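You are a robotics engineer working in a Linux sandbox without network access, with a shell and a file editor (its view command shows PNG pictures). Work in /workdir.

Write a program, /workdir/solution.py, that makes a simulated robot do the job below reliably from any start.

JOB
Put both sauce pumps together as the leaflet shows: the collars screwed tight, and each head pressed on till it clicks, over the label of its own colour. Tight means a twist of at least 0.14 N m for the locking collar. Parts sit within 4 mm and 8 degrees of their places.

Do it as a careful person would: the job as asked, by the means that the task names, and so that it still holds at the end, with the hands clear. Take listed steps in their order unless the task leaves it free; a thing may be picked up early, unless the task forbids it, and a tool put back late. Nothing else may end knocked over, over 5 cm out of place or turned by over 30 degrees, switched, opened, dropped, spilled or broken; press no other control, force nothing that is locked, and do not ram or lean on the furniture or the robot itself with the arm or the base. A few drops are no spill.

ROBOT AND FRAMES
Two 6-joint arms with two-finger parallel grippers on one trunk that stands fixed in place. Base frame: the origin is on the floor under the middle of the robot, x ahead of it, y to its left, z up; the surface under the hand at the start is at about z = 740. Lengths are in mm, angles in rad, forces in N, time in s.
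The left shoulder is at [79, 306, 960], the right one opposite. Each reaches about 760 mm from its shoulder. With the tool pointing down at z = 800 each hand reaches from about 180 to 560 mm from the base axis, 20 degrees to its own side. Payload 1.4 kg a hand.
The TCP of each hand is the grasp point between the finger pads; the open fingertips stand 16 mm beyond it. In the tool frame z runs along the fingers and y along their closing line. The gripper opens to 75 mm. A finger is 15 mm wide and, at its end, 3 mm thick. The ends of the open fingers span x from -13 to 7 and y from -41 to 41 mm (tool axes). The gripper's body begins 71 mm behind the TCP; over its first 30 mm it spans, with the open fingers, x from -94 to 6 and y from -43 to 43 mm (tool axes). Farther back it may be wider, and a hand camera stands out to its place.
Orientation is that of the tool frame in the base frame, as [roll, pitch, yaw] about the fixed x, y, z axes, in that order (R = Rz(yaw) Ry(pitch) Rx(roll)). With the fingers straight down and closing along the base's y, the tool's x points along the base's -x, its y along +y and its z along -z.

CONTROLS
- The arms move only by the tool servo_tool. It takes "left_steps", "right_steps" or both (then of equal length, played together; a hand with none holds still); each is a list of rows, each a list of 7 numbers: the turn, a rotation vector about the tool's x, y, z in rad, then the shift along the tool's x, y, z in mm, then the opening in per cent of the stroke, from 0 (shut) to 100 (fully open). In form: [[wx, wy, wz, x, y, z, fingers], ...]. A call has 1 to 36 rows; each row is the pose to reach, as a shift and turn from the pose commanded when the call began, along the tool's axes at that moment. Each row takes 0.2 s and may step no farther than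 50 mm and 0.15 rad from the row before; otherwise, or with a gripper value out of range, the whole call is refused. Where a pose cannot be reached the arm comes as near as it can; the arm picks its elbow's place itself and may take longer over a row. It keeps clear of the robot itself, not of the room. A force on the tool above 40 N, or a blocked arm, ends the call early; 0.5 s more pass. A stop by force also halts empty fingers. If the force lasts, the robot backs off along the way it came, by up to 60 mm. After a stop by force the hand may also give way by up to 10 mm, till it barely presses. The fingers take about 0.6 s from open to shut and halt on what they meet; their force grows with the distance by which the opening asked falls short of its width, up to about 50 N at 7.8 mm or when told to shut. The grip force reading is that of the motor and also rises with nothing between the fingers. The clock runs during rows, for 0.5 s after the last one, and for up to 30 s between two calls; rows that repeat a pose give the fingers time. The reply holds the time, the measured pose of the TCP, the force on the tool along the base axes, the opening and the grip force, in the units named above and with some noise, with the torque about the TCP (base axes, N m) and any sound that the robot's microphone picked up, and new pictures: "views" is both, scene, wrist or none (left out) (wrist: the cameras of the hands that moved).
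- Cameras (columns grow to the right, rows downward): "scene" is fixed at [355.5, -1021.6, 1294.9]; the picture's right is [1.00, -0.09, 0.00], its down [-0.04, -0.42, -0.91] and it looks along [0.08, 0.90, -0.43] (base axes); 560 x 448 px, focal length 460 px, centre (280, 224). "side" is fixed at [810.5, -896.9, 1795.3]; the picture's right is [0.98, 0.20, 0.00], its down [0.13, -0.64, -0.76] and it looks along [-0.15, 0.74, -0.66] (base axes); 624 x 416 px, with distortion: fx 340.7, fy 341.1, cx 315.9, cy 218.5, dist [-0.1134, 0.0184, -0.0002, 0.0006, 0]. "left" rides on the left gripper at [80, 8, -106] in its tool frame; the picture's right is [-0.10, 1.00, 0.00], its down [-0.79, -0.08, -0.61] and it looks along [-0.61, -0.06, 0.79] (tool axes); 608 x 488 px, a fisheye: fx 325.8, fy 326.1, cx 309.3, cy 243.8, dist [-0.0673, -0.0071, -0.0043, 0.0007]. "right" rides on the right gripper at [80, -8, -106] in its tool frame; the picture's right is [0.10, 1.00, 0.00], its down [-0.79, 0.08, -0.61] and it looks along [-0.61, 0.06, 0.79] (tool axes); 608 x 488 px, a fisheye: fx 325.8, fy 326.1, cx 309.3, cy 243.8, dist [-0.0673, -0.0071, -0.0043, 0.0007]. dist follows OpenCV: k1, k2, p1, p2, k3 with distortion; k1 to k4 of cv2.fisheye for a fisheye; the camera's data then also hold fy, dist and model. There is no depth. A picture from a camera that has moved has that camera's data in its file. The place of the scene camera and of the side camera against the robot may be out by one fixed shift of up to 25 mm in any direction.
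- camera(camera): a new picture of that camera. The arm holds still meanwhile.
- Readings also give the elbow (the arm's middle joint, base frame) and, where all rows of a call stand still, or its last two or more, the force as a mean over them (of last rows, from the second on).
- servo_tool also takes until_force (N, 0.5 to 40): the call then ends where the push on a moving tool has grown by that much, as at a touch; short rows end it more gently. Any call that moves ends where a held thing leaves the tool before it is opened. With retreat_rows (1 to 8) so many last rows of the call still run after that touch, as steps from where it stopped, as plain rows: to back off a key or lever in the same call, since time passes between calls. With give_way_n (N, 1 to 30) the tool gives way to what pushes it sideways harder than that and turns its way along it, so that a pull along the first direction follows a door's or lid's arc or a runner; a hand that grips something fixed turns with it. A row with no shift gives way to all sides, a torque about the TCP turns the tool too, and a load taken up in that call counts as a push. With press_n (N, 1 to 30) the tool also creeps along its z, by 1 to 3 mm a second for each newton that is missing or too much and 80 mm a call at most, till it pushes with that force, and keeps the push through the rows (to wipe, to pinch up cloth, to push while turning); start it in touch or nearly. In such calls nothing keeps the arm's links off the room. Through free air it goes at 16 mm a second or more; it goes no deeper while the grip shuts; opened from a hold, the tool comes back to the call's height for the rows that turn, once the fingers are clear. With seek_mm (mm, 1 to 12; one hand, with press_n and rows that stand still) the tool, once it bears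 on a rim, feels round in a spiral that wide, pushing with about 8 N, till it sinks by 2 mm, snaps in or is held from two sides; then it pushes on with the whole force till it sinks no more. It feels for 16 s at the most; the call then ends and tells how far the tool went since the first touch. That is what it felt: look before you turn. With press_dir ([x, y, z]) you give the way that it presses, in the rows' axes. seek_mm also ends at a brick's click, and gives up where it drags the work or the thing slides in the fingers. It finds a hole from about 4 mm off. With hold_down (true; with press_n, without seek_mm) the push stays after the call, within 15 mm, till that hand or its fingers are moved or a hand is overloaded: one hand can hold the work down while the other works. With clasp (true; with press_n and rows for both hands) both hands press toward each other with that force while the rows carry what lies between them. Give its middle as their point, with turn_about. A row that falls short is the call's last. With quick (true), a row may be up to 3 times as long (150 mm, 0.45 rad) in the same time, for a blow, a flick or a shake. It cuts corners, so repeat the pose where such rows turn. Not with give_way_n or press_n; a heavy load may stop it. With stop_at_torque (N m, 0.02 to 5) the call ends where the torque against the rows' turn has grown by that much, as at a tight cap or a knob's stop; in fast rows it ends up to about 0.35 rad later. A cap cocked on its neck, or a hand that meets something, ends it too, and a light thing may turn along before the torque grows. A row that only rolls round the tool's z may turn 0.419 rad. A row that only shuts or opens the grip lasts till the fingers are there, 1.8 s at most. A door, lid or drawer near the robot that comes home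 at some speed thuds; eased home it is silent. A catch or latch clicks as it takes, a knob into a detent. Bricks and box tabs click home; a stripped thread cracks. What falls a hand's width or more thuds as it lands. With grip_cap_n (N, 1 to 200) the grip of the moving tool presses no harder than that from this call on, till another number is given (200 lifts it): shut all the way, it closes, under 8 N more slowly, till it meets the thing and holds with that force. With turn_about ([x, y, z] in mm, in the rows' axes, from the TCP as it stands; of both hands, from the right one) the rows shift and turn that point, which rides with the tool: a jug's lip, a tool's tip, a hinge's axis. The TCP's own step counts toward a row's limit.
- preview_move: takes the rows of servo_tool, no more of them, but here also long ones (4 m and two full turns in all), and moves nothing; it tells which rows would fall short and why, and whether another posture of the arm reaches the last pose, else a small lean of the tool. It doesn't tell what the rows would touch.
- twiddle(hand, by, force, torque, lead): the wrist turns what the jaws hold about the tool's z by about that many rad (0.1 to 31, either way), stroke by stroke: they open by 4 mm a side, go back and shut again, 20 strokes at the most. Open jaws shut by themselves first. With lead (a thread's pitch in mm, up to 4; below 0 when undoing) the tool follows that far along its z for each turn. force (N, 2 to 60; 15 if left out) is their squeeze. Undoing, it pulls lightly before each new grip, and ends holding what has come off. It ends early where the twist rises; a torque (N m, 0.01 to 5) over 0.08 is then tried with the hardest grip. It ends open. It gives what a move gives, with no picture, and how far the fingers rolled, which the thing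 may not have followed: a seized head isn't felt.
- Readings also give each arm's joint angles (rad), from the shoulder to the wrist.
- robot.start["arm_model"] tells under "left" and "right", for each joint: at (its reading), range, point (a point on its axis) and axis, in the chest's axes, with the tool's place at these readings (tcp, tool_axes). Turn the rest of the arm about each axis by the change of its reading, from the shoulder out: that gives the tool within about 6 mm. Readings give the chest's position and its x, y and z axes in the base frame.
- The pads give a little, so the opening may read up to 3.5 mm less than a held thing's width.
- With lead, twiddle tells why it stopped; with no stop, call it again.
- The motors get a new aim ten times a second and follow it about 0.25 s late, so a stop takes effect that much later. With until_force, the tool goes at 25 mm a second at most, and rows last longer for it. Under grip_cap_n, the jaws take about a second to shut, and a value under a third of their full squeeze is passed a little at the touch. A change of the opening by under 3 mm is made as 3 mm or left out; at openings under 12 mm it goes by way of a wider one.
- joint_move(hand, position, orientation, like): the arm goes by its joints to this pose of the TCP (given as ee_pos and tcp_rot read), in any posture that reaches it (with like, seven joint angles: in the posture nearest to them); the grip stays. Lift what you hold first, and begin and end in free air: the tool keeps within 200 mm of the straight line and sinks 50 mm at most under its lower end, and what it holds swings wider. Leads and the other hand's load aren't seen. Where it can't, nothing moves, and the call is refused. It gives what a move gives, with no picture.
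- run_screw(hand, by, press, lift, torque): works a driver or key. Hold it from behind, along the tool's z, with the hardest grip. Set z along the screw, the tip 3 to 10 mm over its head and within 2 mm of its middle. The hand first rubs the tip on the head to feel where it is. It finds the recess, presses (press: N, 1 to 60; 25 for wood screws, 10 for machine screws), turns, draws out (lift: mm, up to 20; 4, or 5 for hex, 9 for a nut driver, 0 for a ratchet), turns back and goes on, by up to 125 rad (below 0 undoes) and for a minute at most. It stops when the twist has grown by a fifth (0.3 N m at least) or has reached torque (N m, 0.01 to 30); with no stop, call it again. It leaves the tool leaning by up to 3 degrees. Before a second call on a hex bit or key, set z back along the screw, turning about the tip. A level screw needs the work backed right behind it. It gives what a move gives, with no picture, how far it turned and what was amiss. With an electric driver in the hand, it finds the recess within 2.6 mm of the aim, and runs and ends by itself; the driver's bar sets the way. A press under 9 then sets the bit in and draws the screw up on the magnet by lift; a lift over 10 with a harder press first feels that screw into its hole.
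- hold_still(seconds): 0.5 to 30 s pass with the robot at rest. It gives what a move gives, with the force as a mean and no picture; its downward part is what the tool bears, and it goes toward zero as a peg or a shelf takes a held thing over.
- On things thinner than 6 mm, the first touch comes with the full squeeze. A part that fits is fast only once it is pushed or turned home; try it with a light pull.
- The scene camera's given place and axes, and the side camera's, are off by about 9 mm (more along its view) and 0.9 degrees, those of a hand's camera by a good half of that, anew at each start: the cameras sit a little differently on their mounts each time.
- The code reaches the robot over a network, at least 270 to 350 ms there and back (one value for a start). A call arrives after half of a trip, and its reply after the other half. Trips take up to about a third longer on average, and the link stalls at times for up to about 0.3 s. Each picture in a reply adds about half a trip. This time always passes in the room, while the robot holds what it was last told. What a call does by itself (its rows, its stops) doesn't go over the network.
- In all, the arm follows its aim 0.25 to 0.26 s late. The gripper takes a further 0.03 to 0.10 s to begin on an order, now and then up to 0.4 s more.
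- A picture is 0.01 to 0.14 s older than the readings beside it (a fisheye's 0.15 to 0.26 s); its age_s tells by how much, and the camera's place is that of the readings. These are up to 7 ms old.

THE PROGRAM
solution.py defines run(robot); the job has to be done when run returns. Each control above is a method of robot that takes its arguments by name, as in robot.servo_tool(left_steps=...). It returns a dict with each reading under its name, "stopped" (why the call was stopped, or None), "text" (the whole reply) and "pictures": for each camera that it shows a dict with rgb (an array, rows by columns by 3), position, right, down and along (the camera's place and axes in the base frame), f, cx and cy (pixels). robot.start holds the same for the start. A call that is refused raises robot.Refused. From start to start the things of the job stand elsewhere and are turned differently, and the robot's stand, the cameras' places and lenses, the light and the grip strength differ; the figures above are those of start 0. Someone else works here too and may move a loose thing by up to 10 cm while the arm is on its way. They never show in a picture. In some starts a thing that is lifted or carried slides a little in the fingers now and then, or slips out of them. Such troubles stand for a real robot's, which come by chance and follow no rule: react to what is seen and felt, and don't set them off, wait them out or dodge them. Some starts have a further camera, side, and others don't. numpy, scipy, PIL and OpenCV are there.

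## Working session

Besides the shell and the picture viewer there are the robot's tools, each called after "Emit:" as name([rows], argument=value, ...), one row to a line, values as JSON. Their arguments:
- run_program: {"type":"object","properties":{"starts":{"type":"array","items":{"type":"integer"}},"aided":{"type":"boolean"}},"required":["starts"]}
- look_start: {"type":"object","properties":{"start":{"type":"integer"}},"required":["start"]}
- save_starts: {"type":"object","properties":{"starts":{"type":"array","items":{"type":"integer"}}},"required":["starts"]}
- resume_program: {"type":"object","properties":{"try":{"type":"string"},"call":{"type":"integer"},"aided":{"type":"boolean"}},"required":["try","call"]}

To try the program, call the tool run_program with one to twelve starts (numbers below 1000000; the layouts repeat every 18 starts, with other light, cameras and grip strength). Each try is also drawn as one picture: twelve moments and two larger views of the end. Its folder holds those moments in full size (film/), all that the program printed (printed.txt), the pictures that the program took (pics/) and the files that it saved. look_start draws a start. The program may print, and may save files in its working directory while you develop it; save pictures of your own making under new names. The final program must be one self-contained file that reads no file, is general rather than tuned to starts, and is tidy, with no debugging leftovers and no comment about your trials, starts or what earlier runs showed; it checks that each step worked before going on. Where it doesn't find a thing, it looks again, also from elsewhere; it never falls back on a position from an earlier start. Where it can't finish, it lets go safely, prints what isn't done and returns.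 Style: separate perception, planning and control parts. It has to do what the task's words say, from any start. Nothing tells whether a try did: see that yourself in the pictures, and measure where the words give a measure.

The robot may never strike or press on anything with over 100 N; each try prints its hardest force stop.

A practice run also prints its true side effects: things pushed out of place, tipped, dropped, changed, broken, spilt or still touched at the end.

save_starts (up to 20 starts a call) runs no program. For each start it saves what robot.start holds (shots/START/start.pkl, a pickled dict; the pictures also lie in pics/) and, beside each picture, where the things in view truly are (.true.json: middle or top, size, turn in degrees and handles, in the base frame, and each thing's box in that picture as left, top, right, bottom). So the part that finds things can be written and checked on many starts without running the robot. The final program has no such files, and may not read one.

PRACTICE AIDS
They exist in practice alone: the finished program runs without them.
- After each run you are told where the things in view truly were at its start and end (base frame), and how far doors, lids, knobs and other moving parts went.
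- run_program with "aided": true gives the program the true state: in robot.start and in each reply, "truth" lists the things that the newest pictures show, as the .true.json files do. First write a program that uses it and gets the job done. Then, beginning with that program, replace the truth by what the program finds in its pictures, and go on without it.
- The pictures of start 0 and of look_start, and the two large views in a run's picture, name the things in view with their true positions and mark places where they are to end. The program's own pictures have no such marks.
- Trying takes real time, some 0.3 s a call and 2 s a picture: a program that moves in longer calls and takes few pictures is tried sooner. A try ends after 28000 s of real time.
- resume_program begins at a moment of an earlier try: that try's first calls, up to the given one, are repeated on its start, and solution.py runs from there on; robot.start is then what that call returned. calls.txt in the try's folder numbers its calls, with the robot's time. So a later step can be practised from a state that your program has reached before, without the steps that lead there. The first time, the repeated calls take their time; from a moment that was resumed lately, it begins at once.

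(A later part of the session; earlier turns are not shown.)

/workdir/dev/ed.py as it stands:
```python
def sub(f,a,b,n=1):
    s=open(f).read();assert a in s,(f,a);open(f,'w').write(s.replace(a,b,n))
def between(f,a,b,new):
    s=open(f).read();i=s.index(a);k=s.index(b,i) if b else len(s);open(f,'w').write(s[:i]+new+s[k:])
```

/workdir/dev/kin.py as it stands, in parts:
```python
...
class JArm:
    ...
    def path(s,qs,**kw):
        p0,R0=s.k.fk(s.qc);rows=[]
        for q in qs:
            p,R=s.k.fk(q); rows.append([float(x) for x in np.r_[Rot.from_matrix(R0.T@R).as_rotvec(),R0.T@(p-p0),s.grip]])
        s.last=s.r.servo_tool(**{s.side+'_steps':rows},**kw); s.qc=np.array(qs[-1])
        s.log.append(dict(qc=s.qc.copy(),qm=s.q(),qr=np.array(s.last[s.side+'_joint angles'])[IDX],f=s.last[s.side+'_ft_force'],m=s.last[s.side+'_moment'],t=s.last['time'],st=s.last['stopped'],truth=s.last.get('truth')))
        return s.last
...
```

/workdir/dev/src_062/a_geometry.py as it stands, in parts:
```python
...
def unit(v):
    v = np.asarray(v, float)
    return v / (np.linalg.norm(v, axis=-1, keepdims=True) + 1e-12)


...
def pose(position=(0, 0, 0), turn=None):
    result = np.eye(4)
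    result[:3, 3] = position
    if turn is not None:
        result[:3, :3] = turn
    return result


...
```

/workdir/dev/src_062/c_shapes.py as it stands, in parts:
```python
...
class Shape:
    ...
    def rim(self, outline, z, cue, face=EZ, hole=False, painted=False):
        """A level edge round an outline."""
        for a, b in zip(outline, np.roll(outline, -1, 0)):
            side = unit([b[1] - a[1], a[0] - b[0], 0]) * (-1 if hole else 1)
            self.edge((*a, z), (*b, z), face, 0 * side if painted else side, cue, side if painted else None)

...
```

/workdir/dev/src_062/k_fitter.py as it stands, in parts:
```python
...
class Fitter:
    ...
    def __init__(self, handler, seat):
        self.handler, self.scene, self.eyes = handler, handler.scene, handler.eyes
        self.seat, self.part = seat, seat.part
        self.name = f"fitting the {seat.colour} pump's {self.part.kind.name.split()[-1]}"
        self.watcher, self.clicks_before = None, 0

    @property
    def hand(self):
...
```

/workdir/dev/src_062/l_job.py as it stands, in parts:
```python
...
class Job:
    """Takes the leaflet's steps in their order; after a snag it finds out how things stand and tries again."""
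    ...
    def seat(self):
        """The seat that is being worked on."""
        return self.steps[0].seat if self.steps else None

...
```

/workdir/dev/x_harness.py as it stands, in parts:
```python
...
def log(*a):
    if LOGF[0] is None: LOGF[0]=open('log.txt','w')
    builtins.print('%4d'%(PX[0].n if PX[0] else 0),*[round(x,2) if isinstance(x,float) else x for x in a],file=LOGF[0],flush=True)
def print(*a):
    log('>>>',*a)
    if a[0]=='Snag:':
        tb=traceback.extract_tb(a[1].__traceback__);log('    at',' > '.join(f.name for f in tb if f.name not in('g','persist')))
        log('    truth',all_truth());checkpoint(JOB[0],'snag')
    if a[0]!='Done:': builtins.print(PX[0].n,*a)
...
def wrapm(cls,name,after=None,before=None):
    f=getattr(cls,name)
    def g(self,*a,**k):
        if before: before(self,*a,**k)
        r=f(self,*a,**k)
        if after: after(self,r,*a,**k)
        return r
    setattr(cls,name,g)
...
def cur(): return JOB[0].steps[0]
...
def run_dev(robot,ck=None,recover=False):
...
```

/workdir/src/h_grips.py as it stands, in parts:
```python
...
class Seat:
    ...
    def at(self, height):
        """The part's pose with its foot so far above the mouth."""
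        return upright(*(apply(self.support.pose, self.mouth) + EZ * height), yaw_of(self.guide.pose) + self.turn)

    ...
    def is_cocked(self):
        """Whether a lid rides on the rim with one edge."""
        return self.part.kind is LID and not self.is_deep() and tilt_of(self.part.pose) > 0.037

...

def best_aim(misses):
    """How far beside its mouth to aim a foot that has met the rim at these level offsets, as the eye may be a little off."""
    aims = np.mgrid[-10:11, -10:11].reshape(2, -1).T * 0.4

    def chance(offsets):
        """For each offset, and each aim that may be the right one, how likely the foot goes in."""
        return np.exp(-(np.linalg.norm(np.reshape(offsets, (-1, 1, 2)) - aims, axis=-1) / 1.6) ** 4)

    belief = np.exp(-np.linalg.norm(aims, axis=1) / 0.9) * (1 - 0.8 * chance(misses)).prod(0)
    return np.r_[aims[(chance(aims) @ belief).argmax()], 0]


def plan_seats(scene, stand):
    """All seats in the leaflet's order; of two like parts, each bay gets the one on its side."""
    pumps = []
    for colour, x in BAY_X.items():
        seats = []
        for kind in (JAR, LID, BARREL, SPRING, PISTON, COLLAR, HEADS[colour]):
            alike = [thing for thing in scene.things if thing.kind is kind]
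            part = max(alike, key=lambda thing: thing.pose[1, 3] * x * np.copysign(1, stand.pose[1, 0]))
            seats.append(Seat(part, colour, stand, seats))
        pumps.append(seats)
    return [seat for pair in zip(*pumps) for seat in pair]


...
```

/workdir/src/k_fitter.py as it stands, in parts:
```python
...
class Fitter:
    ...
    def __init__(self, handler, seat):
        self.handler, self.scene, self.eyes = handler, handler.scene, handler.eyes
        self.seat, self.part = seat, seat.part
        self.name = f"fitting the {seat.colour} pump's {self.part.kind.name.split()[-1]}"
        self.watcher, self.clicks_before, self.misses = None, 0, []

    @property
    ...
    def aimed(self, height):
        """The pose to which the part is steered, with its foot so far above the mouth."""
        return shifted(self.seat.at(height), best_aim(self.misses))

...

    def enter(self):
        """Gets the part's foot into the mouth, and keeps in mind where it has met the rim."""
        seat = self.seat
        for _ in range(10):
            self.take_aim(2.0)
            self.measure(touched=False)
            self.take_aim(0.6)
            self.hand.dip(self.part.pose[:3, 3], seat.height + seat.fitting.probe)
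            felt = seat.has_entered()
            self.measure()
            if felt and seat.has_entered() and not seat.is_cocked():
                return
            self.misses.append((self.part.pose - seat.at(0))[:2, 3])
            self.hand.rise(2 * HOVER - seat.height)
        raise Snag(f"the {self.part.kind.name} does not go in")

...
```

```bash
cd /workdir; grep -v "look \|bearings\|aimed\|measured off \[.* [4-9]\.[0-9]*\] rot" runs/067_start60/log.txt | cut -c1-200 | sed -n 1,130p
```

```text
 146 CHECKPOINT fitting the yellow pump's lid rss 86 t None wall 181 cpu 0
 146 TAKE lid left at [289. 430. 743.] tilt 0 pitch -0 cost 1.1 h 8
 154  gripped 57.5 22.8 place [-1.2 -0.  23.4] F [ 0.1 -0.2  3.8] M [0.08 0.11 0.  ]
 161  measured off [-1.2 -0.3 13.7] rot [-0.1  0.4 -0. ] q 0.67 sd [0.26 0.28 0.33] st 0.4 | lid [353  63 875] y-129 t0 jar [352  65 798] y-128 t0
 166  AIM [0. 0. 0.]
 167  dipped off [-0.3 -0.7 -0.5] rot [ 0.2  0.  -0.1] at mouth [-0.14 -0.8 ] F [-1.9  0.9  5. ] M [-0.16 -0.09  0.01]
 169  measured off [-0.8 -0.7 -0.6] rot [-0.4 -0.6  0.1] q 0.62 sd [0.27 0.41 0.33] st 0.3 | lid [353  62 861] y-129 t1 jar [352  65 798] y-128 t0
 176  AIM [0.4 0.4 0. ]
 177  dipped off [ 0.3 -0.5  0.1] rot [ 0.4 -0.1 -0.1] at mouth [ 0.23 -0.43] F [-2.1  1.6  5. ] M [-0.06 -0.05  0.  ]
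 179  measured off [ 0.7 -0.1  0.1] rot [ 0.1 -0.2 -0.3] q 0.63 sd [0.25 0.29 0.32] st 0.3 | lid [355  63 861] y-129 t1 jar [352  65 798] y-128 t0
 185  AIM [-0.4  1.2  0. ]
 186  dipped off [-0.3  1.4 -0.1] rot [ 0.3  0.1 -0.2] at mouth [-0.32  1.38] F [-2.3  1.8  4.9] M [-0.1  -0.09  0.  ]
 188  measured off [-0.6  1.4 -0.1] rot [-0.1 -0.1 -0.1] q 0.64 sd [0.27 0.41 0.33] st 0.3 | lid [354  65 861] y-129 t0 jar [352  65 798] y-128 t0
 193  AIM [ 1.2 -0.4  0. ]
 194  dipped off [ 1.2 -0.4 -0.1] rot [ 0.3 -0.1 -0.3] at mouth [ 1.19 -0.4 ] F [-2.8  1.8  5.2] M [-0.09 -0.08  0.01]
 196  measured off [ 1.6 -0.5  0.1] rot [ 0.1 -0.2 -0.2] q 0.61 sd [0.26 0.29 0.34] st 0.3 | lid [356  63 861] y-129 t1 jar [352  65 798] y-128 t0
 203  AIM [-1.6  0.   0. ]
 204  dipped off [-2.1  0.4 -1.6] rot [ 0.1  0.2 -0.1] at mouth [-1.74  0.06] F [-2.7  1.   4.8] M [-0.19 -0.12  0.  ]
 206    SHIFTED lid
 206  measured off [-2.7  0.3 -1.9] rot [-1.4 -2.7 -0.1] q 0.71 sd [0.56 0.58 1.17] st 0.3 | lid [352  63 859] y-128 t3 jar [352  64 798] y-128 t0
 211  AIM [1.2 1.6 0. ]
 212  dipped off [ 1.3  1.8 -0.2] rot [ 0.1 -0.1 -0. ] at mouth [1.31 1.8 ] F [-1.9  0.9  5.8] M [ 0.08 -0.09 -0.01]
 214  measured off [ 0.9  1.6 -0.3] rot [-0.2  0.4  0.2] q 0.61 sd [0.28 0.4  0.33] st 0.2 | lid [355  65 862] y-128 t0 jar [352  65 798] y-128 t0
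 219  AIM [-0.4 -2.   0. ]
 220  dipped off [-1.1 -1.9 -1. ] rot [0.3 0.5 0.1] at mouth [-0.88 -2.1 ] F [-3.2  2.1  5.5] M [-0.16 -0.16  0.02]
 222  measured off [-0.6 -1.5 -1. ] rot [-1.  -1.   0.4] q 0.61 sd [0.28 0.4  0.37] st 0.2 | lid [354  62 860] y-128 t2 jar [352  65 798] y-128 t0
 227  AIM [ 1.2 -2.4  0. ]
 228  dipped off [ 0.8 -3.5  0.1] rot [ 0.   0.1 -0.2] at mouth [ 0.76 -3.48] F [-0.9  1.   5.6] M [-0.14  0.   -0.03]
 230  measured off [ 0.9 -3.5  0.1] rot [-0.1  0.5 -0.1] q 0.61 sd [0.26 0.3  0.36] st 0.2 | lid [355  60 861] y-129 t0 jar [352  65 798] y-128 t0
 234  AIM [-1.2  2.   0. ]
 235  dipped off [-2.1  2.2 -0.6] rot [ 0.5 -0.1 -0.3] at mouth [-1.94  2.1 ] F [-1.2  0.6  5.3] M [ 0.05 -0.13 -0.01]
 237  measured off [-1.7  2.7 -0.6] rot [ 0.5 -0.1 -0. ] q 0.68 sd [0.29 0.37 0.34] st 0.2 | lid [353  66 861] y-129 t1 jar [352  65 798] y-128 t0
 243  AIM [2.4 1.2 0. ]
 244  dipped off [ 1.6  0.8 -0.1] rot [ 0.3  0.  -0.1] at mouth [1.61 0.82] F [-1.1  1.2  5.2] M [-0.07 -0.07 -0.02]
 246  measured off [ 1.7  0.8 -0.1] rot [ 0.  -0.   0.1] q 0.61 sd [0.26 0.3  0.33] st 0.3 | lid [356  64 861] y-128 t1 jar [352  65 798] y-128 t0
 247 >>> Snag: the lid does not go in
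 247     at do > enter
 247     truth sta [319  22 765] y-129 t0 jar [352  65 798] y-128 t0 lid [356  64 861] y-128 t1 bar [452 361 799] y-84 t0 spr [420 285 774] y-84 t0 pis [358 352 788] y-84 t0 jar [285 -19 798] y-129 t0
 247 CHECKPOINT snag rss 185 t 652.7 wall 508 cpu 9
 251 SET DOWN [263. 404. 744.] tilt 0
 255  lowered (0, 2) off [ -98.5  339.6 -109.5] rot [-0.  -0.5 68.2] F [1.1 0.1 2.9] M [-0.13  0.05  0.04]
 259    now sta [319  22 765] y-129 t0 jar [352  65 798] y-128 t0 lid [257 402 754] y-60 t0 bar [452 361 799] y-84 t0 spr [420 285 774] y-84 t0 pis [358 352 788] y-84 t0 jar [285 -19 798] y-129 t0 lid
 259 TAKE lid left at [266. 405. 744.] tilt 0 pitch -10 cost 0.6 h 8
 266  gripped 57.5 22.0 place [-2.9 -0.  25. ] F [1.2 0.  5.1] M [ 0.07  0.02 -0.02]
 268 SET DOWN [264. 154. 740.] tilt 0
 272  lowered (0, 2) off [-101.7   86.3 -110.8] rot [-0.3  0.6 98.4] F [-0.7  1.7  3.6] M [-0.09  0.04 -0.02]
 276    now sta [319  22 765] y-129 t0 jar [352  65 798] y-128 t0 lid [253 150 750] y-30 t0 bar [452 361 799] y-84 t0 spr [420 285 774] y-84 t0 pis [358 352 788] y-84 t0 jar [285 -19 798] y-129 t0 lid
 276 TAKE lid left at [263. 152. 740.] tilt 0 pitch 0 cost 0.8 h 8
 283  gripped 57.5 22.8 place [-1.2  0.  24. ] F [-0.5 -0.6  4.3] M [0.16 0.01 0.01]
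 290  measured off [-1.6  0.8 12. ] rot [-0.1  1.4 -0.2] q 0.63 sd [0.27 0.28 0.35] st 0.4 | lid [353  64 873] y-129 t2 jar [352  65 798] y-128 t0
 296  AIM [-2. -2.  0.]
 297  dipped off [-1.5 -2.1  0.4] rot [ 0.1 -0.1 -0. ] at mouth [-1.63 -1.99] F [-1.3  0.4  6.1] M [-0.11  0.07  0.02]
 299  measured off [-1.6 -2.   0.8] rot [-0.1 -0.  -0. ] q 0.60 sd [0.26 0.29 0.37] st 0.3 | lid [353  61 861] y-129 t0 jar [351  65 798] y-129 t0
 305  AIM [ 2.4 -1.6  0. ]
 306  dipped off [ 2.7 -2.6 -0.1] rot [-0.  -0.2  0.1] at mouth [ 2.67 -2.57] F [-1.2  1.1  5.9] M [-0.21 -0.07  0.01]
 308  measured off [ 2.5 -2.4  0. ] rot [-0.6 -0.4 -0.2] q 0.58 sd [0.26 0.27 0.34] st 0.4 | lid [357  61 861] y-128 t1 jar [351  65 798] y-129 t0
 311  measured off [ 1.6 -1.6 10.3] rot [-0.2 -0.1 -0.1] q 0.64 sd [0.21 0.23 0.29] st 0.4 | lid [356  62 871] y-128 t0 jar [351  65 798] y-128 t0
 316  AIM [-1.2  0.4  0. ]
 317  dipped off [-3.1  1.4 -3.3] rot [ 0.7  0.3 -0.2] at mouth [-2.35  0.72] F [-1.8  1.4  3.5] M [ 0.   -0.02  0.01]
 319  measured off [-3.3  1.6 -4.1] rot [ 0.7  0.  -0.1] q 0.73 sd [0.32 0.32 0.35] st 0.3 | lid [351  65 858] y-128 t1 jar [351  65 798] y-129 t0
 320  lowered (0, 6) off [-2.3  0.8 -5.6] rot [ 0.1  0.2 -0.1] F [ 0.9 -1.7  6. ] M [-0.02 -0.15 -0.02]
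 322  measured off [-3.   1.7 -5.1] rot [-0.1  0.5  0.4] q 0.72 sd [0.34 0.37 0.41] st 0.2 | lid [352  65 856] y-128 t1 jar [352  65 798] y-128 t0
 327  measured off [-2.8  1.7 -4.8] rot [-0.6  0.7  0.5] q 0.80 sd [0.34 0.38 0.42] st 0.2 | lid [352  65 856] y-128 t1 jar [352  65 798] y-128 t0
 328 >>> Done: fitting the yellow pump's lid
 328 CHECKPOINT fitting the red pump's lid rss 195 t 852.4 wall 749 cpu 18
 328 TAKE lid right at [ 309. -355.  744.] tilt 0 pitch -0 cost 0.6 h 8
 339  gripped 57.5 22.2 place [ 0.4 -0.  25. ] F [-0.1 -0.4 -0.8] M [-0.02  0.    0.  ]
 346  measured off [-3.  -2.9 11. ] rot [-1.2  0.3 -0.1] q 0.70 sd [0.33 0.56 0.38] st 0.2 | lid [283 -18 873] y-128 t1 jar [285 -19 798] y-129 t0
 351  AIM [0. 0. 0.]
 352  dipped off [ 0.   0.1 -0.9] rot [-0.3  0.2  0.2] at mouth [0.24 0.26] F [-1.9 -1.4  5. ] M [-0.04 -0.23  0.02]
 354  measured off [ 0.3  0.  -0.7] rot [-0.3 -0.2  0.1] q 0.64 sd [0.32 0.44 0.41] st 0.2 | lid [286 -16 862] y-128 t0 jar [285 -19 799] y-129 t0
 358  AIM [-0.8  0.   0. ]
 359  dipped off [-0.8 -0.7 -0.9] rot [-0.1 -0.1 -0.1] at mouth [-0.57 -0.44] F [-1.7 -1.4  5.8] M [-0.03 -0.07 -0.01]
 361  measured off [-1.  -0.  -0.5] rot [-0.3 -0.3  0.1] q 0.66 sd [0.31 0.43 0.4 ] st 0.2 | lid [285 -16 861] y-128 t0 jar [285 -19 798] y-129 t0
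 369  AIM [ 1.2 -0.4  0. ]
 370  dipped off [ 1.  -0.4 -0.5] rot [ 0.  -0.1  0.1] at mouth [ 1.13 -0.24] F [-1.9 -1.3  4.8] M [ 0.03 -0.11 -0.02]
 372  measured off [ 0.7  0.1 -0.2] rot [-0.  -0.3  0.2] q 0.67 sd [0.32 0.43 0.4 ] st 0.3 | lid [286 -16 861] y-128 t0 jar [285 -18 799] y-129 t0
 377  AIM [ 0. -2.  0.]
 378  dipped off [-1.9 -2.8 -4.8] rot [-0.5  0.6 -0.1] at mouth [-0.71 -1.66] F [-1.4 -1.   3.4] M [-0.07  0.01  0.05]
 380  measured off [-0.5 -2.7 -5.1] rot [-0.4  0.6 -0.1] q 0.72 sd [0.32 0.43 0.41] st 0.3 | lid [285 -19 856] y-128 t1 jar [285 -19 799] y-129 t0
 381  lowered (0, 6) off [ 0.4 -2.8 -6. ] rot [ 0.  -0.1 -0.1] F [0.4 1.3 4.8] M [-0.07  0.05  0.  ]
 383  measured off [-0.3 -2.4 -5.8] rot [ 0. -0. -0.] q 0.74 sd [0.32 0.44 0.43] st 0.3 | lid [285 -19 856] y-128 t0 jar [285 -19 798] y-129 t0
 388  measured off [-0.5 -2.6 -5.9] rot [ 0.  -0.2  0.6] q 0.75 sd [0.31 0.45 0.45] st 0.3 | lid [285 -19 856] y-128 t0 jar [285 -19 798] y-129 t0
 389 >>> Done: fitting the red pump's lid
 390 >>> Both pumps are together.
 390 CHECKPOINT end rss 195 t 1009.9 wall 950 cpu 26
```

```bash
cd /workdir && grep -n -A3 "^def unit" src/a_geometry.py && python - <<'E'
import sys; sys.path.insert(0,'dev')
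from ed import *
between('src/h_grips.py','def best_aim(misses):','def plan_seats(','''def best_aim(hunch, misses):
    """How far beside its mouth to aim a foot, as the eye may be a little off: near a hunch, and away from past misses."""
    aims = hunch + np.mgrid[-10:11, -10:11].reshape(2, -1).T * 0.4

    def chance(offsets):
        """For each offset, and each aim that may be the right one, how likely the foot goes in."""
        return np.exp(-(np.linalg.norm(np.reshape(offsets, (-1, 1, 2)) - aims, axis=-1) / 1.6) ** 4)

    belief = np.exp(-np.linalg.norm(aims - hunch, axis=1) / 0.9) * (1 - 0.8 * chance(misses)).prod(0)
    return np.r_[aims[(chance(aims) @ belief).argmax()], 0]


''')
sub('src/k_fitter.py','''        self.watcher, self.clicks_before, self.misses = None, 0, []
''','''        self.watcher, self.clicks_before = None, 0
        self.hunch, self.misses = np.zeros(2), []
''')
sub('src/k_fitter.py','best_aim(self.misses)','best_aim(self.hunch, self.misses)')
sub('src/k_fitter.py','''            self.misses.append((self.part.pose - seat.at(0))[:2, 3])
''','''            self.note_miss()
''')
sub('src/k_fitter.py','''    def enter(self):
        """Gets the part's foot into the mouth, and keeps in mind where it has met the rim."""
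''','''    def note_miss(self):
        """Keeps in mind where the part has met the rim; a cocked lid leans toward the mouth."""
        offset = (self.part.pose - self.seat.at(0))[:2, 3]
        if self.seat.is_cocked():
            self.hunch = np.clip(offset + unit(self.part.pose[:2, 2]), -4, 4)
        else:
            self.misses.append(offset)

    def enter(self):
        """Gets the part's foot into the mouth."""
''')
E
sed -n 92,118p src/h_grips.py
cat > dev/x_res.py <<'E'
ATTEMPTS=3
_work=Job.work
def work(job):
    job.steps=job.steps[:2]
    for s in job.steps: s.hunch=np.zeros(2)
    _work(job)
Job.work=work
def unbias(s,r): s.seat.mouth=s.seat.mouth-s.bias;s.bias=0*s.bias
wrapm(Fitter,'check',unbias)
wrapm(Hand,'dip',before=lambda s,*a:log(' AIM',cur().hunch,best_aim(cur().hunch,cur().misses)))
def run(robot): run_dev(robot,'/workdir/runs/066_start60/ck_146.pkl')
E
dev/build.sh dev/x_harness.py dev/x_res.py
```

```text
22:def unit(v):
23-    v = np.asarray(v, float)
24-    return v / (np.linalg.norm(v, axis=-1, keepdims=True) + 1e-12)
25-

    def adopt(self, scene):
        """From now on the part is known by its seat."""
        self.align(self.part.pose)
        scene.put(self.part, self.home, 100 * spread(*self.fitting.play))
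        self.bind(scene)
        self.part.fitted = True


def best_aim(hunch, misses):
    """How far beside its mouth to aim a foot, as the eye may be a little off: near a hunch, and away from past misses."""
    aims = hunch + np.mgrid[-10:11, -10:11].reshape(2, -1).T * 0.4

    def chance(offsets):
        """For each offset, and each aim that may be the right one, how likely the foot goes in."""
        return np.exp(-(np.linalg.norm(np.reshape(offsets, (-1, 1, 2)) - aims, axis=-1) / 1.6) ** 4)

    belief = np.exp(-np.linalg.norm(aims - hunch, axis=1) / 0.9) * (1 - 0.8 * chance(misses)).prod(0)
    return np.r_[aims[(chance(aims) @ belief).argmax()], 0]


def plan_seats(scene, stand):
    """All seats in the leaflet's order; of two like parts, each bay gets the one on its side."""
    pumps = []
    for colour, x in BAY_X.items():
        seats = []
        for kind in (JAR, LID, BARREL, SPRING, PISTON, COLLAR, HEADS[colour]):
3060 solution.py
```

Emit:
resume_program(try="066_start60", call=146, aided=true)

```text
start 60: the program ran to its end; ended at 1042 s after 261 calls; force stops 0; side effects: none; picture: runs/068_start60/film.png
truly, at the start (base frame, mm): sauce pump stand middle [319.0, 22.0, 765.0], turned -129.0 degrees; sauce jar middle [429.0, 442.0, 796.0], turned -84.0 degrees; jar lid middle [280.0, 427.0, 754.0], turned -84.0 degrees; pump barrel middle [452.0, 361.0, 799.0], turned -84.0 degrees; pump spring middle [420.0, 285.0, 774.0], turned -84.0 degrees; pump piston middle [358.0, 352.0, 788.0], turned -84.0 degrees; sauce jar middle [448.0, -346.0, 796.0], turned -86.0 degrees; jar lid middle [298.0, -356.0, 754.0], turned -86.0 degrees; pump barrel middle [408.0, -258.0, 799.0], turned 107.0 degrees; pump spring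 middle [413.0, -193.0, 774.0], turned -86.0 degrees; pump piston middle [363.0, -270.0, 788.0], turned -86.0 degrees; locking collar middle [330.0, 281.0, 752.0], turned 6.0 degrees; yellow pump head middle [247.0, -266.0, 758.0], turned -45.0 degrees; locking collar middle [324.0, -204.0, 752.0], turned 4.0 degrees; red pump head middle [248.0, 323.0, 758.0], turned -84.0 degrees; left sauce pump tray middle [352.0, 363.0, 749.0], turned -84.0 degrees
truly, at the end (base frame, mm): sauce pump stand middle [319.0, 22.0, 765.0], turned -129.0 degrees; sauce jar middle [352.0, 65.0, 798.0], turned -129.0 degrees; jar lid middle [352.0, 65.0, 856.0], turned -128.0 degrees; pump barrel middle [452.0, 361.0, 799.0], turned -84.0 degrees; pump spring middle [420.0, 285.0, 774.0], turned -84.0 degrees; pump piston middle [358.0, 352.0, 788.0], turned -84.0 degrees; sauce jar middle [285.0, -19.0, 798.0], turned -128.0 degrees; jar lid middle [285.0, -18.0, 859.0], turned -128.0 degrees; pump barrel middle [408.0, -258.0, 799.0], turned 107.0 degrees; pump spring middle [413.0, -193.0, 774.0], turned -86.0 degrees; pump piston middle [363.0, -270.0, 788.0], turned -86.0 degrees; locking collar middle [330.0, 281.0, 752.0], turned 6.0 degrees; yellow pump head middle [247.0, -266.0, 758.0], turned -45.0 degrees; locking collar middle [323.0, -204.0, 752.0], turned 4.0 degrees; red pump head middle [248.0, 323.0, 758.0], turned -84.0 degrees; left sauce pump tray middle [352.0, 363.0, 749.0], turned -84.0 degrees
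350 Snag: the lid does not sit right
377 Snag: the lid does not sit right
404 Snag: the lid does not sit right
404 Giving up: 3 attempts were in vain
407 Not done: fitting the red pump's lid
```

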